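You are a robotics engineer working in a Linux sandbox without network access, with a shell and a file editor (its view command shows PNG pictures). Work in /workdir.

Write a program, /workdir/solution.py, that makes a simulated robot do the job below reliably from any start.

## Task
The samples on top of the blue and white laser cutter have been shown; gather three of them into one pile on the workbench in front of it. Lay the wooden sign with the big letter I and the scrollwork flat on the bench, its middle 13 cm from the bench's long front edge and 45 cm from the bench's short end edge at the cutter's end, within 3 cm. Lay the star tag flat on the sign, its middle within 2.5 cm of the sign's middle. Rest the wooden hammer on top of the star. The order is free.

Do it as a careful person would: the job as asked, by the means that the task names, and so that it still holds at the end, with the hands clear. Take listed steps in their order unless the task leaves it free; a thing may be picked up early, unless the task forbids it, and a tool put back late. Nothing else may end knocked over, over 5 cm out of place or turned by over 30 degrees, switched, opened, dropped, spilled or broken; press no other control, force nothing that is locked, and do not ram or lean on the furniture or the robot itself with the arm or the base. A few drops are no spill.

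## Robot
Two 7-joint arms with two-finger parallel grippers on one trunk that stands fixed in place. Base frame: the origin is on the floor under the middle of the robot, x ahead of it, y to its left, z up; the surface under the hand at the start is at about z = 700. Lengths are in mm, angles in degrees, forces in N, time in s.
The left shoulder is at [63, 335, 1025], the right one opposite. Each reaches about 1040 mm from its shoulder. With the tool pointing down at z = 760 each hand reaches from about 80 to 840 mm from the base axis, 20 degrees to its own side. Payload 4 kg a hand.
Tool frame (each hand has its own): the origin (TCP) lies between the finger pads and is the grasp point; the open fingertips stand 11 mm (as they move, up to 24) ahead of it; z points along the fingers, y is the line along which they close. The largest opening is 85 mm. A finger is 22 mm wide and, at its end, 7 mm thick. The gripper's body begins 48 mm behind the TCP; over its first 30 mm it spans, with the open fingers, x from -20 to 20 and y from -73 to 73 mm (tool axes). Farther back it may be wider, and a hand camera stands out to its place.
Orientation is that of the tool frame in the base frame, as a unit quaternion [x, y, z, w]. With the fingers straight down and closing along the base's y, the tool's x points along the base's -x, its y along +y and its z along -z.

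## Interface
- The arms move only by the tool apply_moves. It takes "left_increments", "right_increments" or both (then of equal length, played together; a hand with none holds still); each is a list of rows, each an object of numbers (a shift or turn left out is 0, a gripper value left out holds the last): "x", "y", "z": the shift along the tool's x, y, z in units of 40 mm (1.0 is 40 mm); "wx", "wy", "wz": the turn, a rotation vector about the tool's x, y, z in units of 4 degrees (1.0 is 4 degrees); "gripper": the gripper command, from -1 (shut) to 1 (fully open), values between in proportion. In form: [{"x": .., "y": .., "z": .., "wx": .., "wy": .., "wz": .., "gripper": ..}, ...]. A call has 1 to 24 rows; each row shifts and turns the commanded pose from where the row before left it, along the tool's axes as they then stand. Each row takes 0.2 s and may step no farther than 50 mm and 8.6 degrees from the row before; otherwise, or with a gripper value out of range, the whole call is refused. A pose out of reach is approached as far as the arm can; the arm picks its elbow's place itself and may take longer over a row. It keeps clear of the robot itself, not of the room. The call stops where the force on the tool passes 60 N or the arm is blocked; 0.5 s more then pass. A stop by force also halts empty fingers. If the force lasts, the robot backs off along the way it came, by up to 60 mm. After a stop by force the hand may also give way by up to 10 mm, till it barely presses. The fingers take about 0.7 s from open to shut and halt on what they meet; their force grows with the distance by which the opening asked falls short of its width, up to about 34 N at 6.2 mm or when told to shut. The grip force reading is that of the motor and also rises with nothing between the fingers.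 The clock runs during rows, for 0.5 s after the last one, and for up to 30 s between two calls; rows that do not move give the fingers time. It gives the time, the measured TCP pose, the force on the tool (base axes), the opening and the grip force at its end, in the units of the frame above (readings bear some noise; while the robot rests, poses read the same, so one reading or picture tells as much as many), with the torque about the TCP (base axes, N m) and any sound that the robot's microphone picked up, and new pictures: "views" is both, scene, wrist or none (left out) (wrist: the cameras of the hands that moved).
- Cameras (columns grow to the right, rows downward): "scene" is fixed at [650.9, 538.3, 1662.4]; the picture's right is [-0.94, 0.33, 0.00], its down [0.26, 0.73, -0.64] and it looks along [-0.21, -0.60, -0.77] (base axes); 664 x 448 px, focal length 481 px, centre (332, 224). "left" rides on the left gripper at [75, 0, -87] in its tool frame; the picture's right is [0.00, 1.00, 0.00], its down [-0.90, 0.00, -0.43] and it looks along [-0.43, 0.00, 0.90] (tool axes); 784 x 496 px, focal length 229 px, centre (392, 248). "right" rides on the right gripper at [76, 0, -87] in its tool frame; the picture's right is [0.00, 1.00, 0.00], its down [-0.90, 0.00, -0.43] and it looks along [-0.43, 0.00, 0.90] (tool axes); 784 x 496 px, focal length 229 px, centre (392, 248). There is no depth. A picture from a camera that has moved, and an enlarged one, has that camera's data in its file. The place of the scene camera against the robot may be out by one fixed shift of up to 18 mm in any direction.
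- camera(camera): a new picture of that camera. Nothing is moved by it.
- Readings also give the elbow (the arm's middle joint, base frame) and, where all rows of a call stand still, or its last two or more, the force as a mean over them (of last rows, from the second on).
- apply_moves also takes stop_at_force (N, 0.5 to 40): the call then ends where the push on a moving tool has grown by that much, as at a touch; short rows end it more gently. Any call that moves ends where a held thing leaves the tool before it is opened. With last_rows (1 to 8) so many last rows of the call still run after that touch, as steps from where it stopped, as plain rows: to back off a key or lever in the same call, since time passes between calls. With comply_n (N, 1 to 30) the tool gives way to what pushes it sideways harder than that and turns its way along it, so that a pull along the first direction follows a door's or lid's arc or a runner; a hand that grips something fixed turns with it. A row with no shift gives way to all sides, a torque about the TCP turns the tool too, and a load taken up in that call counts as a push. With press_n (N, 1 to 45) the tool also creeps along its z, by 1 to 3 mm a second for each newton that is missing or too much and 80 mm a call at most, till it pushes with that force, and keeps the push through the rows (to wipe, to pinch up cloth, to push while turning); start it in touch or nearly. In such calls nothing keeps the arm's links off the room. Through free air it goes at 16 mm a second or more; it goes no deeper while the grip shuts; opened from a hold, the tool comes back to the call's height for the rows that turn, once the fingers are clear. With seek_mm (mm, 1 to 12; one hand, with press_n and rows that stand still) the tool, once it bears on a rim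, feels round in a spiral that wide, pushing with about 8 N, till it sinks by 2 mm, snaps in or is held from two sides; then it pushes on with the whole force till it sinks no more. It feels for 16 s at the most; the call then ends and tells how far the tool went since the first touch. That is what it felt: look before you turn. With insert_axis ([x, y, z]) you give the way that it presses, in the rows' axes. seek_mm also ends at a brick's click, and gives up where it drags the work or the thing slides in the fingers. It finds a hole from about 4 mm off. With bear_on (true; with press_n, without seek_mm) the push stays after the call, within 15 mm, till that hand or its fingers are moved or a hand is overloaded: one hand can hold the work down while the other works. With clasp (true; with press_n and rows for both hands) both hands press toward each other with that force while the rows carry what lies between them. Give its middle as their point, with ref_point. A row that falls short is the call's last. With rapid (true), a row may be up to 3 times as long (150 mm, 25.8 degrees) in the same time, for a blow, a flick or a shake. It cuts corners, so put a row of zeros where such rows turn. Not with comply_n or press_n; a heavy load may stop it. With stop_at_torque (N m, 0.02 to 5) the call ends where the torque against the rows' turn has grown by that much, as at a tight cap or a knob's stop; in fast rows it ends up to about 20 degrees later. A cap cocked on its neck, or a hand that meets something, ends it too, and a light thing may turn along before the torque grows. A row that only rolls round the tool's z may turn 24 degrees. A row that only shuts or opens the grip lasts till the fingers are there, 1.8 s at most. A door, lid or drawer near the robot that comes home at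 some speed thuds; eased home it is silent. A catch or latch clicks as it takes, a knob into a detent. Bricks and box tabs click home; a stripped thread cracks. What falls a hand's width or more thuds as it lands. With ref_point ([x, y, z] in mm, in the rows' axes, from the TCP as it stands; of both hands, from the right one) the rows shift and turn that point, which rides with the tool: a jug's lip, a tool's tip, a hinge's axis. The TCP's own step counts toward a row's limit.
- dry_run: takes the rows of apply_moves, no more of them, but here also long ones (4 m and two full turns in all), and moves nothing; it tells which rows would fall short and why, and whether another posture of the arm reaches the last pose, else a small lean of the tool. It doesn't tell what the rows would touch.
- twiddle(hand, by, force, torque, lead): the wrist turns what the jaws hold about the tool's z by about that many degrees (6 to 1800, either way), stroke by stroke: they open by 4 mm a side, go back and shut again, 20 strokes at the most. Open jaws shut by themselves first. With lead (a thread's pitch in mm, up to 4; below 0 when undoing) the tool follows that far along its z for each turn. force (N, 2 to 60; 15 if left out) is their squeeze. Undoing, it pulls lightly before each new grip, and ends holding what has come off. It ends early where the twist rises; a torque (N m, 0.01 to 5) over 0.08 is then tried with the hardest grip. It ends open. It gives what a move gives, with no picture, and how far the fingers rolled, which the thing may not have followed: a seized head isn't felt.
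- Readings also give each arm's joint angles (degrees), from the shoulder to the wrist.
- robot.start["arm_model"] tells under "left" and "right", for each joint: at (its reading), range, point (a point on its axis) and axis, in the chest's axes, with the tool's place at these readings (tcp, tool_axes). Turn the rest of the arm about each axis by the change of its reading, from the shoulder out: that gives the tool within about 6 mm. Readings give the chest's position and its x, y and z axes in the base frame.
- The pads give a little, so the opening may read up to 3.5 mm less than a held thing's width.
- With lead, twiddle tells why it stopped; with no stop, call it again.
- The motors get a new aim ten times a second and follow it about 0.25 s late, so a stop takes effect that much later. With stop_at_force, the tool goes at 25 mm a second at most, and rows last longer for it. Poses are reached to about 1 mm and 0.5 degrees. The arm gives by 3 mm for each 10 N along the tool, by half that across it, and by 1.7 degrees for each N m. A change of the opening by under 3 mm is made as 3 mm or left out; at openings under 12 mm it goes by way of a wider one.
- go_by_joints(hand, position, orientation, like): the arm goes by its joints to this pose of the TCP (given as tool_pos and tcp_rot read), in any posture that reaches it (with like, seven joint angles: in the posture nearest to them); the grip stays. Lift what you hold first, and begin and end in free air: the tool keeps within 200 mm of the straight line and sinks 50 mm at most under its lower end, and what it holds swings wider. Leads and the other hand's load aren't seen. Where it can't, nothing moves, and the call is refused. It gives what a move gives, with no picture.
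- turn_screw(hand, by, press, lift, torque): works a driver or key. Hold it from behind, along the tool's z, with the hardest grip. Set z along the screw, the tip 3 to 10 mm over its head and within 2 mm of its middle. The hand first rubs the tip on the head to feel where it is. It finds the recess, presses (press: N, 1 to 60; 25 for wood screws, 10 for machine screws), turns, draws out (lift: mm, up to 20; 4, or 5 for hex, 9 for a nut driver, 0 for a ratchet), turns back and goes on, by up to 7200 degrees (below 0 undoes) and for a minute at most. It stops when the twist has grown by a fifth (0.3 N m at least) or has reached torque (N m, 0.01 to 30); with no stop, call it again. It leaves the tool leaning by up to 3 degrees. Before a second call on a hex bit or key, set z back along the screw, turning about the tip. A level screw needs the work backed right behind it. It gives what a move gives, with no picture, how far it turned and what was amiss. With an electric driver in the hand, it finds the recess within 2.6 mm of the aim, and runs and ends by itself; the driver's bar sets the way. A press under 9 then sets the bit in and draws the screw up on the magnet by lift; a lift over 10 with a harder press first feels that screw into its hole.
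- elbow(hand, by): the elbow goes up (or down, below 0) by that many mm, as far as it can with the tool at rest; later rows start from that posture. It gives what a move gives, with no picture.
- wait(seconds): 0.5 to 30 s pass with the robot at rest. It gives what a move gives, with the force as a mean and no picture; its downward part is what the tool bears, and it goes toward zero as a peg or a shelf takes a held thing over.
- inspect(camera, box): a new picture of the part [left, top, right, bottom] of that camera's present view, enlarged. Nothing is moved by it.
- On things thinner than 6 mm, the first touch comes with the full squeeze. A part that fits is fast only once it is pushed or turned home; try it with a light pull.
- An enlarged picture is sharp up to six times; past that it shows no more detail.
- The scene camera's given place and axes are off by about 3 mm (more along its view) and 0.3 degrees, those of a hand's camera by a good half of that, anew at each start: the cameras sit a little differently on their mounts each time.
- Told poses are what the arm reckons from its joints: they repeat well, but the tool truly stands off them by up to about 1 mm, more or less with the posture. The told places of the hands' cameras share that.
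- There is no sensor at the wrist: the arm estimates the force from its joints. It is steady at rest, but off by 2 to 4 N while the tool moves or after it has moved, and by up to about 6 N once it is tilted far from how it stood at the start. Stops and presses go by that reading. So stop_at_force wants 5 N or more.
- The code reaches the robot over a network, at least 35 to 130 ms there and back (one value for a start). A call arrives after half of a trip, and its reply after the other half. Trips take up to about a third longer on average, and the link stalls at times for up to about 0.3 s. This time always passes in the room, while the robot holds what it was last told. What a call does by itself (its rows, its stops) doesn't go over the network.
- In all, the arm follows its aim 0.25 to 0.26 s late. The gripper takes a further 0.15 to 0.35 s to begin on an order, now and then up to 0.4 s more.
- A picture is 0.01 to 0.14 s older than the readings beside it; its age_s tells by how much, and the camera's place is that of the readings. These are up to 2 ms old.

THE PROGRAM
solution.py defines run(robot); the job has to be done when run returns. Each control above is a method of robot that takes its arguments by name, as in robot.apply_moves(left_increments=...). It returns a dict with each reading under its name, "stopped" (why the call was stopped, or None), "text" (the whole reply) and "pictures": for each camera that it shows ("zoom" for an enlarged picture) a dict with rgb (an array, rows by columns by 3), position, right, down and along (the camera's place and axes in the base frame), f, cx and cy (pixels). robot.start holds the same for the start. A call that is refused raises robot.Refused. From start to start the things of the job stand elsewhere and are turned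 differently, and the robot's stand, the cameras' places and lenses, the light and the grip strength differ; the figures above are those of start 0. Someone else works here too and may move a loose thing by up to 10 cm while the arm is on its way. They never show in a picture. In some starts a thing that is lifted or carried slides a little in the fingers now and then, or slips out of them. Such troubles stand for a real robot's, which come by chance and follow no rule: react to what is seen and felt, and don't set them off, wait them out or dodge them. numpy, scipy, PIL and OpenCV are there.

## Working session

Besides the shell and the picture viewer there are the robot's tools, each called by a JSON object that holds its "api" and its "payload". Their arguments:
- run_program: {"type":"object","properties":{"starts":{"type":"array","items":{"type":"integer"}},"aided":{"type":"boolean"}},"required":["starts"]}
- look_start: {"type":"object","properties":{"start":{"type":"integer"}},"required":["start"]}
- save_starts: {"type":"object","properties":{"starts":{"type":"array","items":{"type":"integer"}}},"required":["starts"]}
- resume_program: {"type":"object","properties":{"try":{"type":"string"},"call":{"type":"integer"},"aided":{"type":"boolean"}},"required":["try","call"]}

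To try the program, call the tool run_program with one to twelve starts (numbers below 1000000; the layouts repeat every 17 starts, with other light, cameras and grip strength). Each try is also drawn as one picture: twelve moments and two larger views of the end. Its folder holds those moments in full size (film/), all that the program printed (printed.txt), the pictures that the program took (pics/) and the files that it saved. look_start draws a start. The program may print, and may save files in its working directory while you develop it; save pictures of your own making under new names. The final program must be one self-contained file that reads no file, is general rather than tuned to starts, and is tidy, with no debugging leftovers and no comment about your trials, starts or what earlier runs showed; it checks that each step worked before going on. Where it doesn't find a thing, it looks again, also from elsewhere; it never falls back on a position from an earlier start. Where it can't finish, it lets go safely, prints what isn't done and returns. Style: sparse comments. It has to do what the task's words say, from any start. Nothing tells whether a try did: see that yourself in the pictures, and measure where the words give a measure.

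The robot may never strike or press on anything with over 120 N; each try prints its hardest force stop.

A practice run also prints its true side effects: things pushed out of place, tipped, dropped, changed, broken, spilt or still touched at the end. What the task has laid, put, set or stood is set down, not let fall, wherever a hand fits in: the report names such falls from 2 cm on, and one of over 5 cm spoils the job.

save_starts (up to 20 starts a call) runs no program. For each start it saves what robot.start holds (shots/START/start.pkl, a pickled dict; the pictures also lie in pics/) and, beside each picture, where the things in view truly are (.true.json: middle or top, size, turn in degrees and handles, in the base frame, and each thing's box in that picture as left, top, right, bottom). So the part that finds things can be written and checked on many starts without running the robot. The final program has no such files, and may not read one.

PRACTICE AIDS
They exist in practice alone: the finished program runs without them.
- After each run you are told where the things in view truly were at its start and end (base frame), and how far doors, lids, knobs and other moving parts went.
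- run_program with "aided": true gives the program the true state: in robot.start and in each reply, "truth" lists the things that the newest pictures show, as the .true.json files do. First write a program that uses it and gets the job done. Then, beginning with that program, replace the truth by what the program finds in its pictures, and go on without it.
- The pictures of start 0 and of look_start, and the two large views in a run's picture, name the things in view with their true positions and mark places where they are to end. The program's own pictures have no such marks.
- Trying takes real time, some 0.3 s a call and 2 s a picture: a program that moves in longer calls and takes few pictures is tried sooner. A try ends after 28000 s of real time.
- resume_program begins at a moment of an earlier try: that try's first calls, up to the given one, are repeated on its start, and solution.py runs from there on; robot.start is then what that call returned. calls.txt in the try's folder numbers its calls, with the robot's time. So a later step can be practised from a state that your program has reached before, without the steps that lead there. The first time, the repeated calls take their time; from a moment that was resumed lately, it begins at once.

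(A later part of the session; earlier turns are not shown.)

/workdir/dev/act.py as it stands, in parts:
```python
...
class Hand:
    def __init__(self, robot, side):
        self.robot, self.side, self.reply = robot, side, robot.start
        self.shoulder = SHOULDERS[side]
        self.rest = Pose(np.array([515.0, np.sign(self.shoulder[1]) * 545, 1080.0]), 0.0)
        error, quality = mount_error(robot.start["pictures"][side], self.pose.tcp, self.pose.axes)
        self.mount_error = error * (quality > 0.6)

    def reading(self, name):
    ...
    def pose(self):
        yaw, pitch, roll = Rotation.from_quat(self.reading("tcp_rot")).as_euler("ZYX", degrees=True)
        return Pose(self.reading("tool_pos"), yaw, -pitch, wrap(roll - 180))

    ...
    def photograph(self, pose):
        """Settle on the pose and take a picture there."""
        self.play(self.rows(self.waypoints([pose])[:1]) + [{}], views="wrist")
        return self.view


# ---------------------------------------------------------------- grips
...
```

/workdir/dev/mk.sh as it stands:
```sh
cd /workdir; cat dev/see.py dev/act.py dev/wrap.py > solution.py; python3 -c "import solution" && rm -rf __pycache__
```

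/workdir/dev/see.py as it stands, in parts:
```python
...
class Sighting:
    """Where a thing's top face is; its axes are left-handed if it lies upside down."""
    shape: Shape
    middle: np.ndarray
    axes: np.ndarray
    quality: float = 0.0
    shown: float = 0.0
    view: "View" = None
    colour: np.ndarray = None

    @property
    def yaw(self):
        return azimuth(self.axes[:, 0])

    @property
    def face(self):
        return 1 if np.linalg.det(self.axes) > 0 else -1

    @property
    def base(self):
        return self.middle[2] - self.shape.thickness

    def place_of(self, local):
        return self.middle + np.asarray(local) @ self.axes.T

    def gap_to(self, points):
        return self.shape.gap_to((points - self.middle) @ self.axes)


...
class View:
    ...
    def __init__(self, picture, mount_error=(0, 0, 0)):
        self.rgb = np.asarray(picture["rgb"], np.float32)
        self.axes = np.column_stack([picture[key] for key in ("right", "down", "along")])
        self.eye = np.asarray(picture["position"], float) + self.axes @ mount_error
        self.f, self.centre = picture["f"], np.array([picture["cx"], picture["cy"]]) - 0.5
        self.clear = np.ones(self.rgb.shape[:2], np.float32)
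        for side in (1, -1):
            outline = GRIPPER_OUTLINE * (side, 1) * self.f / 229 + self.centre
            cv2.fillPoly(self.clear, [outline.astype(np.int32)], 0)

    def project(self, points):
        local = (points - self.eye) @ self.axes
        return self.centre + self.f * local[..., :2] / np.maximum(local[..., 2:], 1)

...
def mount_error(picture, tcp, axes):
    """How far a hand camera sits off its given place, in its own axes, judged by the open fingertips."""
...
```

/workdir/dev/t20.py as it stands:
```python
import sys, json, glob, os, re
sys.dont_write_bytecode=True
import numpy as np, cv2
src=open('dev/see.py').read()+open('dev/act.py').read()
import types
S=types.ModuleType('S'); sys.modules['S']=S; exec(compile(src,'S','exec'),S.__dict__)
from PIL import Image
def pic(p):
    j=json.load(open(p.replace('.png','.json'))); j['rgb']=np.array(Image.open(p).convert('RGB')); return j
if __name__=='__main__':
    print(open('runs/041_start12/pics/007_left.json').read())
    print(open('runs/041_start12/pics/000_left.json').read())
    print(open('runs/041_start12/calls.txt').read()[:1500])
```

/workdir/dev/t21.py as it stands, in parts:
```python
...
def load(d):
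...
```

{"api": "run_program", "payload": {"starts": [86,92,94], "aided": true}}

```text
start 86: the program ran to its end; ended at 165 s after 86 calls; force stops 0; side effects: none; picture: runs/043_start86/film.png
truly, at the start (base frame, mm): monogram sign middle [769.0, 49.0, 951.0], turned -90.0 degrees; bench front top [410.0, -620.0, 700.0], turned -90.0 degrees; star tag middle [701.0, -224.0, 951.0], turned -90.0 degrees; wooden hammer middle [775.0, 279.0, 959.0], turned -15.0 degrees; laser power switch middle [690.0, -323.0, 952.0], turned to 11.0 degrees (shut -11.0, open 11.0)
truly, at the end (base frame, mm): monogram sign middle [403.0, 89.0, 701.0], turned -52.0 degrees; bench front top [410.0, -620.0, 700.0], turned -90.0 degrees; star tag middle [408.0, 93.0, 704.0], turned 12.0 degrees; wooden hammer middle [398.0, 99.0, 715.0], turned -84.0 degrees; laser power switch middle [690.0, -323.0, 952.0], turned to 11.0 degrees (shut -11.0, open 11.0); test pulse key middle [727.0, -337.0, 954.0], slid to -0.0 (shut 0.0, open 3.0); tube current knob middle [765.0, -339.0, 959.0], turned to 81.0 degrees (shut 0.0, open 270.0); beam ready key middle [727.0, -289.0, 954.0], slid to -0.0 (shut 0.0, open 3.0); design dial middle [600.0, -760.0, 749.0], turned to 50.0 degrees (shut 0.0, open 100.0); console lead middle [567.0, -385.0, 703.0]; start key middle [598.0, -817.0, 740.0], slid to -0.0 (shut 0.0, open 3.0)
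truly, parts that move: laser power switch turns from -11 (shut) to 11 (open) degrees: 11 at the start, 11 to 11 on the way, 11 at the end; test pulse key slides from 0 (shut) to 3 (open) mm: -0 at the start, -0 to -0 on the way, -0 at the end; tube current knob turns from 0 (shut) to 270 (open) degrees: 81 at the start, 81 to 81 on the way, 81 at the end; beam ready key slides from 0 (shut) to 3 (open) mm: -0 at the start, -0 to -0 on the way, -0 at the end; design dial turns from 0 (shut) to 100 (open) degrees: 50 at the start, 50 to 50 on the way, 50 at the end; start key slides from 0 (shut) to 3 (open) mm: -0 at the start, -0 to -0 on the way, -0 at the end; laser lid turns from 0 (shut) to 100 (open) degrees: -0 at the start, -0 to -0 on the way, -0 at the end
The pile is complete.

start 92: the program ran to its end; ended at 240 s after 144 calls; force stops 0; side effects: none; picture: runs/043_start92/film.png
truly, at the start (base frame, mm): monogram sign middle [719.0, 49.0, 951.0], turned -90.0 degrees; bench front top [360.0, -620.0, 700.0], turned -90.0 degrees; star tag middle [651.0, -224.0, 951.0], turned -90.0 degrees; wooden hammer middle [676.0, 260.0, 959.0], turned 91.0 degrees; pumpkin tag middle [740.0, -125.0, 951.0], turned -90.0 degrees; laser power switch middle [640.0, -323.0, 952.0], turned to 11.0 degrees (shut -11.0, open 11.0); beam ready key middle [677.0, -289.0, 954.0], slid to -0.0 (shut 0.0, open 3.0); spider cutout middle [748.0, -109.0, 957.0], turned -36.0 degrees; spider cutout middle [747.0, -113.0, 954.0], turned -38.0 degrees; laser lid middle [722.0, 103.0, 945.0], turned to -0.0 degrees (shut 0.0, open 100.0); tube current knob middle [715.0, -339.0, 959.0], turned to 81.0 degrees (shut 0.0, open 270.0); heart tag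 middle [787.0, -242.0, 960.0], turned -90.0 degrees; heart tag middle [789.0, -236.0, 957.0], turned -87.0 degrees; heart tag middle [789.0, -236.0, 954.0], turned -87.0 degrees; heart tag middle [790.0, -236.0, 951.0], turned -87.0 degrees; board scrap middle [535.0, -182.0, 701.0], turned -90.0 degrees
truly, at the end (base frame, mm): monogram sign middle [362.0, 97.0, 701.0], turned -52.0 degrees; bench front top [360.0, -620.0, 700.0], turned -90.0 degrees; star tag middle [362.0, 99.0, 704.0], turned 24.0 degrees; wooden hammer middle [348.0, 84.0, 715.0], turned 0.0 degrees; laser power switch middle [640.0, -323.0, 952.0], turned to 11.0 degrees (shut -11.0, open 11.0); tube current knob middle [715.0, -339.0, 959.0], turned to 81.0 degrees (shut 0.0, open 270.0); beam ready key middle [677.0, -289.0, 954.0], slid to -0.0 (shut 0.0, open 3.0); design dial middle [550.0, -760.0, 749.0], turned to 50.0 degrees (shut 0.0, open 100.0); console lead middle [517.0, -385.0, 703.0]; plywood pumpkin face middle [905.0, -355.0, 1041.0], turned -99.0 degrees; heart tag middle [787.0, -242.0, 960.0], turned -90.0 degrees; pumpkin face cutout middle [906.0, -353.0, 1030.0], turned -98.0 degrees; pumpkin face cutout middle [906.0, -353.0, 1027.0], turned -97.0 degrees; pumpkin face cutout middle [906.0, -349.0, 1038.0], turned -98.0 degrees; pumpkin face cutout middle [906.0, -353.0, 1024.0], turned -98.0 degrees; pumpkin face cutout middle [906.0, -349.0, 1036.0], turned -98.0 degrees
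truly, parts that move: laser power switch turns from -11 (shut) to 11 (open) degrees: 11 at the start, 11 to 11 on the way, 11 at the end; beam ready key slides from 0 (shut) to 3 (open) mm: -0 at the start, -0 to -0 on the way, -0 at the end; laser lid turns from 0 (shut) to 100 (open) degrees: -0 at the start, -0 to -0 on the way, -0 at the end; tube current knob turns from 0 (shut) to 270 (open) degrees: 81 at the start, 81 to 81 on the way, 81 at the end; design dial turns from 0 (shut) to 100 (open) degrees: 50 at the start, 50 to 50 on the way, 50 at the end; test pulse key slides from 0 (shut) to 3 (open) mm: -0 at the start, -0 to -0 on the way, -0 at the end
The pile is complete.

start 94: the program ran to its end; ended at 158 s after 86 calls; force stops 0; side effects: none; picture: runs/043_start94/film.png
truly, at the start (base frame, mm): monogram sign middle [769.0, 49.0, 951.0], turned -90.0 degrees; bench front top [410.0, -620.0, 700.0], turned -90.0 degrees; star tag middle [701.0, -224.0, 951.0], turned -90.0 degrees; wooden hammer middle [726.0, 198.0, 959.0], turned 164.0 degrees; laser power switch middle [690.0, -323.0, 952.0], turned to 11.0 degrees (shut -11.0, open 11.0); beam ready key middle [727.0, -289.0, 954.0], slid to -0.0 (shut 0.0, open 3.0); test pulse key middle [727.0, -337.0, 954.0], slid to -0.0 (shut 0.0, open 3.0); pumpkin tag middle [790.0, -125.0, 951.0], turned -90.0 degrees; spider cutout middle [798.0, -109.0, 957.0], turned -36.0 degrees; spider cutout middle [797.0, -113.0, 954.0], turned -38.0 degrees; tube current knob middle [765.0, -339.0, 959.0], turned to 81.0 degrees (shut 0.0, open 270.0); laser lid middle [772.0, 103.0, 945.0], turned to -0.0 degrees (shut 0.0, open 100.0)
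truly, at the end (base frame, mm): monogram sign middle [412.0, 96.0, 701.0], turned -52.0 degrees; bench front top [410.0, -620.0, 700.0], turned -90.0 degrees; star tag middle [411.0, 98.0, 704.0], turned 12.0 degrees; wooden hammer middle [407.0, 73.0, 715.0], turned 61.0 degrees; laser power switch middle [690.0, -323.0, 952.0], turned to 11.0 degrees (shut -11.0, open 11.0); test pulse key middle [727.0, -337.0, 954.0], slid to -0.0 (shut 0.0, open 3.0); tube current knob middle [765.0, -339.0, 959.0], turned to 81.0 degrees (shut 0.0, open 270.0); beam ready key middle [727.0, -289.0, 954.0], slid to -0.0 (shut 0.0, open 3.0); design dial middle [600.0, -760.0, 749.0], turned to 50.0 degrees (shut 0.0, open 100.0); console lead middle [567.0, -385.0, 703.0]; start key middle [598.0, -817.0, 740.0], slid to -0.0 (shut 0.0, open 3.0)
truly, parts that move: laser power switch turns from -11 (shut) to 11 (open) degrees: 11 at the start, 11 to 11 on the way, 11 at the end; beam ready key slides from 0 (shut) to 3 (open) mm: -0 at the start, -0 to -0 on the way, -0 at the end; test pulse key slides from 0 (shut) to 3 (open) mm: -0 at the start, -0 to -0 on the way, -0 at the end; tube current knob turns from 0 (shut) to 270 (open) degrees: 81 at the start, 81 to 81 on the way, 81 at the end; laser lid turns from 0 (shut) to 100 (open) degrees: -0 at the start, -0 to -0 on the way, -0 at the end; design dial turns from 0 (shut) to 100 (open) degrees: 50 at the start, 50 to 50 on the way, 50 at the end; start key slides from 0 (shut) to 3 (open) mm: -0 at the start, -0 to -0 on the way, -0 at the end
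The pile is complete.
```

```bash
cd /workdir && cp dev/final_v4.py solution.py && for d in runs/043_*; do echo $d; grep -v -e ' search .*None' -e ' look ' -e options -e swing_to $d/events.txt | cut -c1-150; done
```

```text
runs/043_start86
  8  22.8 measure_room top 958.0 goal [406.  94. 708.] front 359 bare 235 mounts [array([ 0., -0.,  0.]), array([ 0.7, -0.2, -0.4])]
  8  22.8 search hammer: hammer [778.3 287.3 974.5] yaw -15.2 f1 q 0.79/1.00 T [775.0, 279.0, 959.0] -15.0 0
  8  22.8 search hammer: hammer [776.6 284.1 974.4] yaw -15.0 f1 q 0.76/1.00 T [775.0, 279.0, 959.0] -15.0 0
  8  22.8 search star: star [ 695.7 -217.3  960.8] yaw 65.9 f1 q 0.71/1.00 T [701.0, -224.0, 951.0] -90.0 0
  8  22.8 search sign: sign [771.1  51.2 961.4] yaw 0.1 f1 q 0.84/1.00 T [769.0, 49.0, 951.0] -90.0 0
  8  22.8 search sign: sign [769.8  50.8 961. ] yaw 0.2 f1 q 0.82/1.00 T [769.0, 49.0, 951.0] -90.0 0
  9  22.8 plan sign left turn 0 lean 35 roll 0 pickyaw 0 placeyaw 36 target [406.  94. 711.] by -155
 12  33.4 recognise sign [770.3  51.6 961.6] yaw 0.2 f1 q 0.70/0.70 T [769.0, 49.0, 951.0] -90.0 0 d [-0.8  0.4  0.3]
 19  43.7 pick True p [814.2  52.4 975.9] w 27.6 g 30.8 F [-0.5 -0.3  3.4] off [ 0.8 -0.2 -7.3]
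 23  54.0 carry True p [439.8 119.8 745.6] w 26.9 g 23.8 F [-0.6 -0.7  0.2]
 26  58.8 put_down True p [440.4 118.7 730. ] w 19.7 g 0.0 F [-0.8  0.4 -0.6] off [-0.  -1.3 -3. ]
 32  66.7 recognise sign [405.2  91.6 711. ] yaw 38.0 f1 q 0.81/1.00 T [403.0, 89.0, 701.0] -52.0 0 d [-0.8 -2.4 -0. ]
 35  73.4 plan star right turn 288 lean 30 roll 0 pickyaw -6 placeyaw 96 target [405.2  91.6 714. ] by -186
 38  79.2 recognise star [ 693.9 -223.5  960. ] yaw 66.1 f1 q 0.60/0.91 T [701.0, -224.0, 951.0] -90.0 0 d [-1.8 -6.2 -0.8]
 45  88.2 pick True p [ 678.  -221.3  967. ] w 81.1 g 31.5 F [-1.6 -0.2  9.3] off [ 0.9  0.5 -5.1]
 49  99.2 carry True p [407.6  74.5 745.1] w 79.7 g 23.3 F [-0.2  0.8 -0.9]
 52 104.7 put_down True p [408.4  74.8 721.8] w 79.7 g 22.5 F [ 0.7  0.9 -1.1] off [ 1.4  0.  -4.3]
 58 111.0 recognise star [407.9  83.2 713.4] yaw 24.0 f1 q 0.70/1.00 T [408.0, 93.0, 704.0] 12.0 0 d [ 2.7 -8.4 -0.6]
 58 111.0 recognise sign [403.9  87.2 709.9] yaw 37.8 f1 q 0.45/1.00 T [403.0, 89.0, 701.0] -52.0 0 d [-1.3 -4.4 -1.1]
 61 118.6 plan hammer left turn 0 lean 20 roll 0 pickyaw -15 placeyaw -84 target [406.4  98.1 730. ] by 207
 64 124.5 recognise hammer [779.5 287.3 975.2] yaw -14.7 f1 q 0.62/1.00 T [775.0, 279.0, 959.0] -15.0 0 d [1.2 0.  0.8]
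 71 135.6 pick True p [795.1 283.7 978.5] w 23.3 g 39.5 F [-1.8  0.8  0.2] off [-0.6  0.6 -4.7]
 75 145.5 carry True p [408.2  80.6 761.9] w 23.3 g 39.8 F [-0.7  0.1 -0.5]
 78 150.6 put_down True p [408.2  81.  736.1] w 23.3 g 39.3 F [-2.1 -0.7  1. ] off [ 0.1 -0.5 -8.6]
 84 157.9 recognise hammer [408.   97.9 730.4] yaw -84.5 f1 q 0.75/0.82 T [398.0, 99.0, 715.0] -84.0 0 d [ 1.6 -0.2  0.4]
 84 157.9 recognise star [409.1  84.2 713.1] yaw 24.3 f1 q 0.78/1.00 T [408.0, 93.0, 704.0] 12.0 0 d [ 1.2  1.  -0.4]
 84 157.9 recognise sign [405.8  87.1 710.7] yaw 38.1 f1 q 0.81/0.94 T [403.0, 89.0, 701.0] -52.0 0 d [ 1.9 -0.1  0.8]
runs/043_start92
  8  21.2 measure_room top 950.0 goal [361.3  98.4 700. ] front 351 bare 236 mounts [array([-1. , -1.3,  0.8]), array([1.8, 0.7, 5.1])]
  8  21.2 search hammer: hammer [670.9 258.7 966.3] yaw 90.1 f1 q 0.77/1.00 T [676.0, 260.0, 959.0] 91.0 0
  8  21.2 search hammer: hammer [670.8 258.9 966.1] yaw 89.9 f1 q 0.77/1.00 T [676.0, 260.0, 959.0] 91.0 0
  8  21.2 search star: star [ 646.2 -223.6  952.8] yaw 66.0 f1 q 0.82/1.00 T [651.0, -224.0, 951.0] -90.0 0
  8  21.2 search sign: sign [721.3  47.4 953.7] yaw -0.0 f1 q 0.82/1.00 T [719.0, 49.0, 951.0] -90.0 0
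  8  21.2 search sign: sign [721.2  46.5 953.5] yaw 0.0 f1 q 0.78/1.00 T [719.0, 49.0, 951.0] -90.0 0
  9  21.2 plan sign left turn 0 lean 25 roll 0 pickyaw -0 placeyaw 36 target [361.3  98.4 703. ] by -155
 12  31.1 recognise sign [721.2  47.7 953.2] yaw 0.0 f1 q 0.71/0.75 T [719.0, 49.0, 951.0] -90.0 0 d [-0.2  0.3 -0.5]
 19  41.7 pick True p [767.5  47.6 975.9] w 26.8 g 22.3 F [ 0.7 -3.5  3.9] off [-0.5 -0.9  0.2]
 23  50.9   STOP stopped in row 4 (left hand): the held thing left the tool; the commanded pose is now the measured one
 23  50.9 carry False p [398.1 113.3 736.6] w 16.8 g 0.1 F [ 0.7 -1.9  0.3]
 29  57.4 search sign: sign [353.   31.8 703.7] yaw 38.0 f1 q 0.83/0.97 T [351.0, 33.0, 701.0] -52.0 0
 30  57.4 plan sign left turn 0 lean 15 roll 0 pickyaw 38 placeyaw 36 target [361.3  98.4 703. ] by 0
 33  62.3 recognise sign [352.6  32.3 703.1] yaw 38.1 f1 q 0.77/0.78 T [351.0, 33.0, 701.0] -52.0 0 d [-0.3  0.5 -0.5]
 40  72.7 pick True p [392.4  63.4 725.7] w 27.2 g 22.1 F [-0.8 -2.1  6.5] off [ 0.3 -0.8  0.6]
 42  74.7 carry False p [388.   59.6 737.4] w 25.2 g 1.1 F [ 1.  -0.9 -2. ]
 48  82.0 search sign: sign [349.8  23.5 703.6] yaw 39.8 f1 q 0.82/1.00 T [348.0, 24.0, 701.0] -50.0 0
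 49  82.0 plan sign left turn 0 lean 15 roll 0 pickyaw 40 placeyaw 36 target [361.3  98.4 703. ] by 0
 52  87.5 recognise sign [349.8  23.8 703.2] yaw 39.8 f1 q 0.78/0.79 T [348.0, 24.0, 701.0] -50.0 0 d [-0.   0.3 -0.4]
 59  97.6 pick False p [389.4  56.3 728.3] w 20.4 g 0.1 F [ 0.3 -1.5  5. ] off [ 1.2 -0.7  3.1]
 65 105.3 search sign: sign [339.3  50.1 703.6] yaw 38.6 f1 q 0.81/1.00 T [337.0, 51.0, 701.0] -51.0 0
 69 113.6 plan sign right turn 0 lean 15 roll 0 pickyaw 39 placeyaw 36 target [361.3  98.4 703. ] by 0
 73 122.8 recognise sign [336.4  50.5 703.4] yaw 38.4 f1 q 0.76/0.79 T [337.0, 51.0, 701.0] -51.0 0 d [-2.9  0.4 -0.2]
 80 132.5 pick True p [376.3  82.8 726. ] w 28.0 g 21.6 F [-0.2 -0.7  5.4] off [0.6 0.1 0.7]
 83 135.9 carry True p [401.6 129.1 736.1] w 28.0 g 21.2 F [-1.2  0.8  0.3]
 86 139.8 put_down True p [402.1 129.7 726.9] w 28.0 g 21.4 F [-0.6 -0.2 -0.3] off [0.2 0.8 2. ]
 92 147.0 recognise sign [361.9  95.7 703.8] yaw 37.6 f1 q 0.81/1.00 T [362.0, 97.0, 701.0] -52.0 0 d [ 0.6 -2.7  0.8]
 93 147.0 plan star right turn 288 lean 30 roll 0 pickyaw -6 placeyaw 108 target [361.9  95.7 706. ] by -186
 96 155.2 recognise star [ 643.8 -221.1  952.4] yaw 66.1 f1 q 0.62/0.89 T [651.0, -224.0, 951.0] -90.0 0 d [-2.4  2.5 -0.4]
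103 163.8 pick True p [ 627.6 -219.4  966.9] w 81.6 g 22.3 F [-1.6 -0.7  5.4] off [ 0.6 -0.   2.3]
107 174.8 carry True p [367.1  79.4 738. ] w 80.4 g 19.8 F [-1.4 -0.9  0.4]
110 179.3 put_down True p [367.  79. 721.] w 80.4 g 19.9 F [-2.   0.  -1.2] off [-0.2 -0.6  2.9]
116 185.6 recognise star [362.5  91.5 705.7] yaw 179.5 f1 q 0.74/1.00 T [362.0, 99.0, 704.0] 24.0 0 d [ 0.6 -4.2 -0.3]
116 185.6 recognise sign [362.7  95.6 703.6] yaw 37.6 f1 q 0.79/1.00 T [362.0, 97.0, 701.0] -52.0 0 d [ 0.8 -0.1 -0.2]
119 193.2 plan hammer left turn 0 lean 0 roll 0 pickyaw 90 placeyaw -0 target [347.5  91.7 722. ] by 207
122 199.4 recognise hammer [669.9 260.1 966.4] yaw 90.0 f1 q 0.67/1.00 T [676.0, 260.0, 959.0] 91.0 0 d [-0.9  1.4  0.1]
129 209.6 pick True p [670.  284.9 975.8] w 23.2 g 23.2 F [ 0.  -0.9 -0.4] off [ 0.1 -0.2  3.9]
133 219.8 carry True p [371.9  91.4 751.1] w 23.2 g 23.1 F [ 0.2 -0.6 -2.8]
136 224.3 put_down True p [373.3  91.5 735.9] w 23.2 g 23.0 F [-1.  -2.  -0.5] off [0.8 0.1 1.6]
142 232.2 recognise hammer [349.5  90.2 722.9] yaw -0.6 f1 q 0.73/1.00 T [348.0, 84.0, 715.0] 0.0 0 d [ 2.  -1.5  0.9]
142 232.2 recognise star [364.3  91.9 705.5] yaw 179.8 f1 q 0.87/1.00 T [362.0, 99.0, 704.0] 24.0 0 d [ 1.8  0.4 -0.2]
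142 232.2 recognise sign [364.2  95.7 703.7] yaw 37.8 f1 q 0.77/1.00 T [362.0, 97.0, 701.0] -52.0 0 d [1.5 0.2 0.1]
runs/043_start94
  8  21.6 measure_room top 950.0 goal [410.4  97.7 700. ] front 354 bare 236 mounts [array([-0.2, -0. ,  2.2]), array([1. , 0.2, 6.4])]
  8  21.6 search hammer: hammer [722.1 191.4 966.4] yaw 164.0 f1 q 0.74/1.00 T [726.0, 198.0, 959.0] 164.0 0
  8  21.6 search hammer: hammer [722.2 189.6 966.5] yaw 163.0 f1 q 0.70/1.00 T [726.0, 198.0, 959.0] 164.0 0
  8  21.6 search star: star [ 693.4 -221.9  952.8] yaw 66.4 f1 q 0.86/1.00 T [701.0, -224.0, 951.0] -90.0 0
  8  21.6 search sign: sign [767.6  48.9 953.3] yaw -0.1 f1 q 0.86/1.00 T [769.0, 49.0, 951.0] -90.0 0
  8  21.6 search sign: sign [768.5  47.6 953.5] yaw -0.1 f1 q 0.84/1.00 T [769.0, 49.0, 951.0] -90.0 0
  9  21.6 plan sign left turn 0 lean 35 roll 0 pickyaw -0 placeyaw 36 target [410.4  97.7 703. ] by -155
 12  31.8 recognise sign [769.   48.7 954. ] yaw -0.1 f1 q 0.70/0.73 T [769.0, 49.0, 951.0] -90.0 0 d [ 1.4 -0.2  0.7]
 19  41.6 pick True p [812.8  49.9 975.6] w 28.4 g 20.2 F [-2.1 -0.4  3.5] off [ 0.6  0.5 -0. ]
 23  51.0 carry True p [444.7 124.2 736.4] w 28.1 g 19.6 F [-1.1 -1.2  0.8]
 26  54.7 put_down True p [444.9 123.9 726.6] w 28.1 g 19.5 F [-1.  -1.5  1. ] off [0.1 0.2 1.6]
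 32  61.8 recognise sign [410.8  94.3 703.8] yaw 37.9 f1 q 0.81/1.00 T [412.0, 96.0, 701.0] -52.0 0 d [ 0.4 -3.4  0.8]
 35  68.5 plan star right turn 288 lean 30 roll 0 pickyaw -6 placeyaw 96 target [410.8  94.3 706. ] by -186
 38  75.7 recognise star [ 696.4 -220.4  952.5] yaw 66.0 f1 q 0.61/0.92 T [701.0, -224.0, 951.0] -90.0 0 d [ 3.   1.6 -0.3]
 45  84.1 pick True p [ 680.6 -218.6  967.7] w 80.6 g 20.0 F [-1.8 -0.8  6.4] off [ 1.1 -0.   3.2]
 49  94.6 carry True p [413.1  76.5 737.8] w 80.6 g 19.6 F [-0.4 -1.4  0.1]
 52  99.0 put_down True p [412.3  77.1 721. ] w 80.6 g 19.8 F [ 0.9 -1.4 -0.5] off [-0.3 -0.4  2.9]
 58 105.1 recognise star [410.8  92.5 705.7] yaw 167.9 f1 q 0.75/1.00 T [411.0, 98.0, 704.0] 12.0 0 d [ 0.  -1.8 -0.3]
 58 105.1 recognise sign [412.3  96.2 705. ] yaw 38.0 f1 q 0.81/1.00 T [412.0, 96.0, 701.0] -52.0 0 d [1.5 1.9 1.2]
 61 113.9 plan hammer left turn 180 lean 10 roll 0 pickyaw -16 placeyaw -120 target [403.3  79.6 722. ] by 207
 64 119.9 recognise hammer [722.4 192.  967.7] yaw 163.5 f1 q 0.63/1.00 T [726.0, 198.0, 959.0] 164.0 0 d [0.3 0.6 1.3]
 71 129.4 pick True p [694.4 200.  977.1] w 23.0 g 20.6 F [-0.9  0.5 -1. ] off [-0.  -0.3  2.8]
 75 140.3 carry True p [417.3 105.1 752.8] w 23.0 g 20.0 F [-1.4  1.2 -0.8]
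 78 145.0 put_down True p [417.3 104.4 733.8] w 23.0 g 20.6 F [-0.5  1.2 -2. ] off [-0.6 -0.5 -2. ]
 84 151.9 recognise hammer [401.2  78.4 722. ] yaw 59.7 f1 q 0.67/1.00 T [407.0, 73.0, 715.0] 61.0 0 d [-2.1 -1.1  0. ]
 84 151.9 recognise star [409.8  92.4 705.6] yaw 168.1 f1 q 0.86/1.00 T [411.0, 98.0, 704.0] 12.0 0 d [-1.  -0.1 -0.2]
 84 151.9 recognise sign [411.6  96.9 704.3] yaw 37.8 f1 q 0.74/1.00 T [412.0, 96.0, 701.0] -52.0 0 d [-0.7  0.7 -0.8]
```

```bash
cd /workdir && cat > dev/t24.py <<'EOF'
import sys; sys.path.insert(0,'dev'); sys.dont_write_bytecode=True
from t20 import *
from multiprocessing import Pool
cv2.setNumThreads(1)
CAM=np.array([[0,1,0],[-0.9017,0,-0.4324],[-0.4324,0,0.9017]]).T
import pickle
def cal(p,ref):
    j=pic(p); ax=np.column_stack([j[k] for k in('right','down','along')])
    T=ax@ref[0]; tcp=np.array(j['position'])+ax@ref[1]
    return S.mount_error(j,tcp,T)
def start_ref(d,h):
    # camera-to-tool relation as told
    j=json.load(open(d+'/pics/000_%s.json'%h)); return j
if __name__=='__main__':
    for n in range(0,17):
        st=pickle.load(open('shots/%d/start.pkl'%n,'rb'))
        for h in('left','right'):
            j=st['pictures'][h]; ax=np.column_stack([j[k] for k in('right','down','along')])
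            T=S.Rotation.from_quat(st[h+'_tcp_rot']).as_matrix()
            print(n,h,((np.array(j['position'])-st[h+'_tool_pos'])@T).round(1),(T.T@ax)[:,2].round(3),j['f'],end=' | ')
        print()
EOF
python3 dev/t24.py
```

```text
0 left [ 75.    0.5 -87.6] [-0.431  0.001  0.902] 228.7 | 0 right [ 75.3  -0.5 -87.3] [-0.43   0.001  0.903] 228.7 | 
1 left [ 74.4   0.4 -88.2] [-0.433 -0.     0.902] 228.7 | 1 right [ 75.5  -0.9 -87.7] [-0.432 -0.001  0.902] 228.7 | 
2 left [ 74.9  -0.4 -87.9] [-0.431 -0.     0.903] 228.7 | 2 right [ 75.7   0.6 -87.9] [-0.43  -0.     0.903] 228.7 | 
3 left [ 74.4  -0.4 -87.9] [-0.43  -0.001  0.903] 228.7 | 3 right [ 75.7   0.5 -88.1] [-0.43  -0.     0.903] 228.7 | 
4 left [ 74.6   0.  -87.9] [-0.43   0.     0.903] 228.7 | 4 right [ 75.7  -0.3 -87.6] [-0.431 -0.     0.902] 228.7 | 
5 left [ 76.    0.3 -87.9] [-0.432  0.     0.902] 228.7 | 5 right [ 74.1  -0.3 -88. ] [-0.431  0.     0.902] 228.7 | 
6 left [ 75.2  -0.3 -88.2] [-0.429 -0.001  0.903] 228.7 | 6 right [ 74.5   0.5 -87.5] [-0.43  -0.001  0.903] 228.7 | 
7 left [ 76.    0.1 -87.8] [-0.43  -0.001  0.903] 228.7 | 7 right [ 74.1  -0.1 -87.7] [-0.43   0.     0.903] 228.7 | 
8 left [ 75.6   0.  -87.8] [-0.43   0.001  0.903] 228.7 | 8 right [ 74.6   0.1 -87.7] [-0.429  0.     0.903] 228.7 | 
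9 left [ 75.7  -0.4 -87.9] [-0.431  0.001  0.902] 228.7 | 9 right [ 74.4   0.3 -87.6] [-0.43   0.     0.903] 228.7 | 
10 left [ 74.5  -0.1 -88.2] [-0.431 -0.001  0.902] 228.7 | 10 right [ 76.2  -0.4 -88.1] [-0.43   0.     0.903] 228.7 | 
11 left [ 75.4  -0.4 -87.7] [-0.432 -0.001  0.902] 228.7 | 11 right [ 75.4   0.6 -87.8] [-0.431 -0.002  0.902] 228.7 | 
12 left [ 75.1   0.8 -87.8] [-0.431 -0.001  0.903] 228.7 | 12 right [ 74.5  -0.6 -87.8] [-0.431  0.     0.902] 228.7 | 
13 left [ 75.2  -0.8 -88.2] [-0.43   0.001  0.903] 228.7 | 13 right [ 75.2   0.8 -87.7] [-0.43   0.     0.903] 228.7 | 
14 left [ 75.1   0.8 -88.2] [-0.429 -0.001  0.903] 228.7 | 14 right [ 74.6  -0.9 -87.8] [-0.429 -0.     0.903] 228.7 | 
15 left [ 75.2  -0.6 -88.1] [-0.427  0.001  0.904] 228.7 | 15 right [ 75.4   0.5 -87.8] [-0.428 -0.     0.904] 228.7 | 
16 left [ 75.5   0.5 -88.2] [-0.431 -0.     0.902] 228.7 | 16 right [ 74.3  -0.7 -87.8] [-0.431 -0.     0.902] 228.7 | 
```

View /workdir/runs/042_start86/pics/000_left.png

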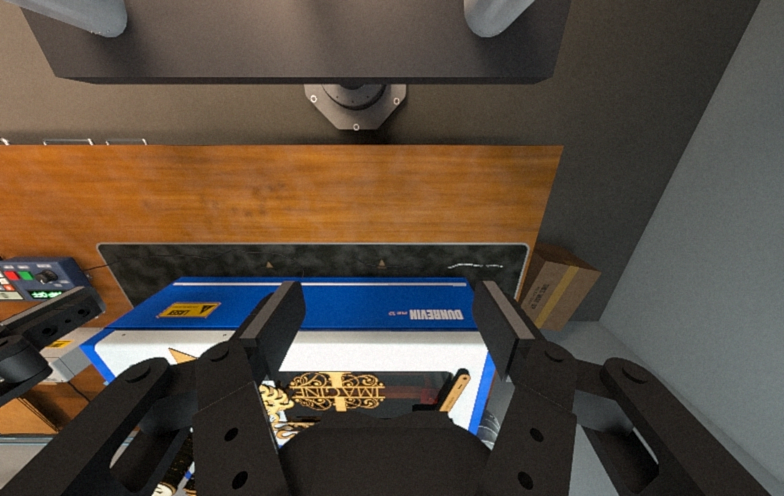

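```bash
cd /workdir && cat > dev/t25.py <<'EOF'
import sys; sys.path.insert(0,'dev'); sys.dont_write_bytecode=True
from t20 import *
from multiprocessing import Pool
cv2.setNumThreads(1)
s,c=0.4305,np.sqrt(1-0.4305**2)
CAM=np.array([[0,1,0],[-c,0,-s],[-s,0,c]]).T
def cal(p):
    j=pic(p); ax=np.column_stack([j[k] for k in('right','down','along')])
    T=ax@CAM.T; tcp=np.array(j['position'])-T@(75.2,0,-87.9)
    return S.mount_error(j,tcp,T)
def one(d):
    out={}
    for h in('left','right'):
        ps=sorted(glob.glob(d+'/pics/*_%s.png'%h))[:5]
        out[h]=[cal(p) for p in ps]
    return d,out
if __name__=='__main__':
    ds=[d for r in('017','019','023','033','042') for d in sorted(glob.glob('runs/%s_*'%r))]
    R=Pool(2).map(one,ds)
    import pickle; pickle.dump(R,open('view/cal.pkl','wb'))
    for d,o in R:
        for h in o:
            E=np.array([e for e,q in o[h]]); Q=np.array([q for e,q in o[h]])
            med=np.median(E[Q>0.6],0) if (Q>0.6).any() else np.zeros(3)
            dev=np.linalg.norm(E-med,axis=1)
            if Q[0]<0.7 or dev[0]>1 or dev[Q.argmax()]>1: print(d[5:],h,'med',med.round(1),'q',Q.round(2),'dev',dev.round(1))
    A=[(q,np.linalg.norm(e-np.median([e for e,q in o[h] if q>.6] or [e],0)),i) for d,o in R for h in o for i,(e,q) in enumerate(o[h])]
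    A=np.array(A)
    for lo in np.arange(0.3,1,0.1):
        m=(A[:,0]>lo)&(A[:,0]<=lo+.1); print(round(lo,1),m.sum(),np.percentile(A[m,1],(50,90,100)).round(1) if m.any() else '')
EOF
time python3 dev/t25.py
```

```text
042_start86 left med [1.6 1.4 7.2] q [0.53 0.97 0.74 0.6  0.97] dev [8.6 0.1 5.5 4.3 0.1]
042_start93 left med [ 0.9 -0.1  1.5] q [0.86 0.99 0.96 0.83 1.  ] dev [0.4 0.  0.1 0.6 1.1]
0.3 0 
0.4 0 
0.5 2 [6.5 8.2 8.6]
0.6 4 [2.7 6.3 7.2]
0.7 24 [0.4 4.  6.5]
0.8 77 [0.2 0.6 1.2]
0.9 338 [0.1 0.4 1.2]
real	0m7.264s
user	0m13.475s
sys	0m0.215s
```

```bash
cd /workdir && python3 - <<'EOF'
s=open('dev/see.py').read()
old='''        self.eye = np.asarray(picture["position"], float) + self.axes @ mount_error
'''
new='''        self.position, self.mount_error = np.asarray(picture["position"], float), mount_error
'''
assert old in s; s=s.replace(old,new)
old='''    def project(self, points):
'''
new='''    @property
    def eye(self):
        return self.position + self.axes @ self.mount_error

    def project(self, points):
'''
assert s.count(old)==1; s=s.replace(old,new)
open('dev/see.py','w').write(s)
s=open('dev/act.py').read()
old='''        error, quality = mount_error(robot.start["pictures"][side], self.pose.tcp, self.pose.axes)
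        self.mount_error = error * (quality > 0.6)
'''
new='''        self.mount_error, self.mount_quality = np.zeros(3), 0.6
        self.calibrate()

    def calibrate(self):
        """Judge the camera's mount until a picture shows the fingertips clearly; earlier views share the result."""
        if self.mount_quality < 0.85:
            error, quality = mount_error(self.reply["pictures"][self.side], self.pose.tcp, self.pose.axes)
            if quality > self.mount_quality:
                self.mount_error[:], self.mount_quality = error, quality
'''
assert old in s; s=s.replace(old,new)
old='''views="wrist")
        return self.view
'''
new='''views="wrist")
        self.calibrate()
        return self.view
'''
assert old in s; s=s.replace(old,new)
open('dev/act.py','w').write(s)
EOF
sh dev/mk.sh; awk 'length>120' dev/see.py dev/act.py | wc -l
```

```text
0
```

{"api": "run_program", "payload": {"starts": [86,83,91], "aided": true}}

```text
start 86: the program ran to its end; ended at 179 s after 99 calls; force stops 0; side effects: none; picture: runs/044_start86/film.png
truly, at the start (base frame, mm): monogram sign middle [769.0, 49.0, 951.0], turned -90.0 degrees; bench front top [410.0, -620.0, 700.0], turned -90.0 degrees; star tag middle [701.0, -224.0, 951.0], turned -90.0 degrees; wooden hammer middle [775.0, 279.0, 959.0], turned -15.0 degrees; laser power switch middle [690.0, -323.0, 952.0], turned to 11.0 degrees (shut -11.0, open 11.0)
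truly, at the end (base frame, mm): monogram sign middle [409.0, 99.0, 701.0], turned -53.0 degrees; bench front top [410.0, -620.0, 700.0], turned -90.0 degrees; star tag middle [410.0, 106.0, 704.0], turned 13.0 degrees; wooden hammer middle [401.0, 114.0, 715.0], turned -82.0 degrees; laser power switch middle [690.0, -323.0, 952.0], turned to 11.0 degrees (shut -11.0, open 11.0); test pulse key middle [727.0, -337.0, 954.0], slid to -0.0 (shut 0.0, open 3.0); tube current knob middle [765.0, -339.0, 959.0], turned to 81.0 degrees (shut 0.0, open 270.0); beam ready key middle [727.0, -289.0, 954.0], slid to -0.0 (shut 0.0, open 3.0); design dial middle [600.0, -760.0, 749.0], turned to 50.0 degrees (shut 0.0, open 100.0); console lead middle [567.0, -385.0, 703.0]; start key middle [598.0, -817.0, 740.0], slid to -0.0 (shut 0.0, open 3.0)
truly, parts that move: laser power switch turns from -11 (shut) to 11 (open) degrees: 11 at the start, 11 to 11 on the way, 11 at the end; test pulse key slides from 0 (shut) to 3 (open) mm: -0 at the start, -0 to -0 on the way, -0 at the end; tube current knob turns from 0 (shut) to 270 (open) degrees: 81 at the start, 81 to 81 on the way, 81 at the end; beam ready key slides from 0 (shut) to 3 (open) mm: -0 at the start, -0 to -0 on the way, -0 at the end; design dial turns from 0 (shut) to 100 (open) degrees: 50 at the start, 50 to 50 on the way, 50 at the end; start key slides from 0 (shut) to 3 (open) mm: -0 at the start, -0 to -0 on the way, -0 at the end; laser lid turns from 0 (shut) to 100 (open) degrees: -0 at the start, -0 to -0 on the way, -0 at the end
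The pile is complete.

start 83: the program ran to its end; ended at 227 s after 146 calls; force stops 0; side effects: none; picture: runs/044_start83/film.png
truly, at the start (base frame, mm): monogram sign middle [722.0, 126.0, 951.0], turned -90.0 degrees; bench front top [410.0, -570.0, 700.0], turned -90.0 degrees; star tag middle [701.0, -174.0, 951.0], turned -90.0 degrees; wooden hammer middle [858.0, 319.0, 959.0], turned 162.0 degrees; laser power switch middle [690.0, -273.0, 952.0], turned to 11.0 degrees (shut -11.0, open 11.0); beam ready key middle [727.0, -239.0, 954.0], slid to -0.0 (shut 0.0, open 3.0)
truly, at the end (base frame, mm): monogram sign middle [410.0, 148.0, 701.0], turned -78.0 degrees; bench front top [410.0, -570.0, 700.0], turned -90.0 degrees; star tag middle [401.0, 143.0, 704.0], turned 119.0 degrees; wooden hammer middle [417.0, 125.0, 715.0], turned 96.0 degrees; laser power switch middle [690.0, -273.0, 952.0], turned to 11.0 degrees (shut -11.0, open 11.0); tube current knob middle [765.0, -289.0, 959.0], turned to 81.0 degrees (shut 0.0, open 270.0); design dial middle [600.0, -710.0, 749.0], turned to 50.0 degrees (shut 0.0, open 100.0); start key middle [598.0, -767.0, 740.0], slid to -0.0 (shut 0.0, open 3.0); console lead middle [567.0, -335.0, 703.0]; stop key middle [598.0, -805.0, 740.0], slid to -0.0 (shut 0.0, open 3.0)
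truly, parts that move: laser power switch turns from -11 (shut) to 11 (open) degrees: 11 at the start, 11 to 11 on the way, 11 at the end; beam ready key slides from 0 (shut) to 3 (open) mm: -0 at the start, -0 to -0 on the way, -0 at the end; test pulse key slides from 0 (shut) to 3 (open) mm: -0 at the start, -0 to -0 on the way, -0 at the end; tube current knob turns from 0 (shut) to 270 (open) degrees: 81 at the start, 81 to 81 on the way, 81 at the end; design dial turns from 0 (shut) to 100 (open) degrees: 50 at the start, 50 to 50 on the way, 50 at the end; start key slides from 0 (shut) to 3 (open) mm: -0 at the start, -0 to -0 on the way, -0 at the end; stop key slides from 0 (shut) to 3 (open) mm: -0 at the start, -0 to -0 on the way, -0 at the end; laser lid turns from 0 (shut) to 100 (open) degrees: -0 at the start, -0 to -0 on the way, -0 at the end
The pile is complete.

start 91: the program ran to its end; ended at 283 s after 166 calls; force stops 0; side effects: hammer was dropped, not set down; picture: runs/044_start91/film.png
truly, at the start (base frame, mm): monogram sign middle [719.0, 99.0, 951.0], turned -90.0 degrees; bench front top [360.0, -570.0, 700.0], turned -90.0 degrees; star tag middle [651.0, -174.0, 951.0], turned -90.0 degrees; wooden hammer middle [706.0, 308.0, 959.0], turned -46.0 degrees; laser power switch middle [640.0, -273.0, 952.0], turned to 11.0 degrees (shut -11.0, open 11.0); beam ready key middle [677.0, -239.0, 954.0], slid to -0.0 (shut 0.0, open 3.0); pumpkin tag middle [740.0, -75.0, 951.0], turned -90.0 degrees; spider cutout middle [748.0, -59.0, 957.0], turned -36.0 degrees; spider cutout middle [747.0, -63.0, 954.0], turned -38.0 degrees
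truly, at the end (base frame, mm): monogram sign middle [358.0, 150.0, 701.0], turned -28.0 degrees; bench front top [360.0, -570.0, 700.0], turned -90.0 degrees; star tag middle [363.0, 144.0, 704.0], turned -132.0 degrees; wooden hammer middle [360.0, 135.0, 715.0], turned 61.0 degrees; laser power switch middle [640.0, -273.0, 952.0], turned to 11.0 degrees (shut -11.0, open 11.0); test pulse key middle [677.0, -287.0, 954.0], slid to -0.0 (shut 0.0, open 3.0); tube current knob middle [715.0, -289.0, 959.0], turned to 81.0 degrees (shut 0.0, open 270.0); design dial middle [550.0, -710.0, 749.0], turned to 50.0 degrees (shut 0.0, open 100.0); start key middle [548.0, -767.0, 740.0], slid to -0.0 (shut 0.0, open 3.0); stop key middle [548.0, -805.0, 740.0], slid to -0.0 (shut 0.0, open 3.0); console lead middle [517.0, -335.0, 703.0]; pump switch middle [802.0, -771.0, 839.0], turned to -11.0 degrees (shut -11.0, open 11.0); coin middle [700.0, -695.0, 701.0], turned -90.0 degrees
truly, parts that move: laser power switch turns from -11 (shut) to 11 (open) degrees: 11 at the start, 11 to 11 on the way, 11 at the end; beam ready key slides from 0 (shut) to 3 (open) mm: -0 at the start, -0 to -0 on the way, -0 at the end; tube current knob turns from 0 (shut) to 270 (open) degrees: 81 at the start, 81 to 81 on the way, 81 at the end; design dial turns from 0 (shut) to 100 (open) degrees: 50 at the start, 50 to 50 on the way, 50 at the end; start key slides from 0 (shut) to 3 (open) mm: -0 at the start, -0 to -0 on the way, -0 at the end; stop key slides from 0 (shut) to 3 (open) mm: -0 at the start, -0 to -0 on the way, -0 at the end; pump switch turns from -11 (shut) to 11 (open) degrees: -11 at the start, -11 to -11 on the way, -11 at the end; laser lid turns from 0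 (shut) to 100 (open) degrees: -0 at the start, -0 to -0 on the way, -0 at the end
The pile is complete.
```

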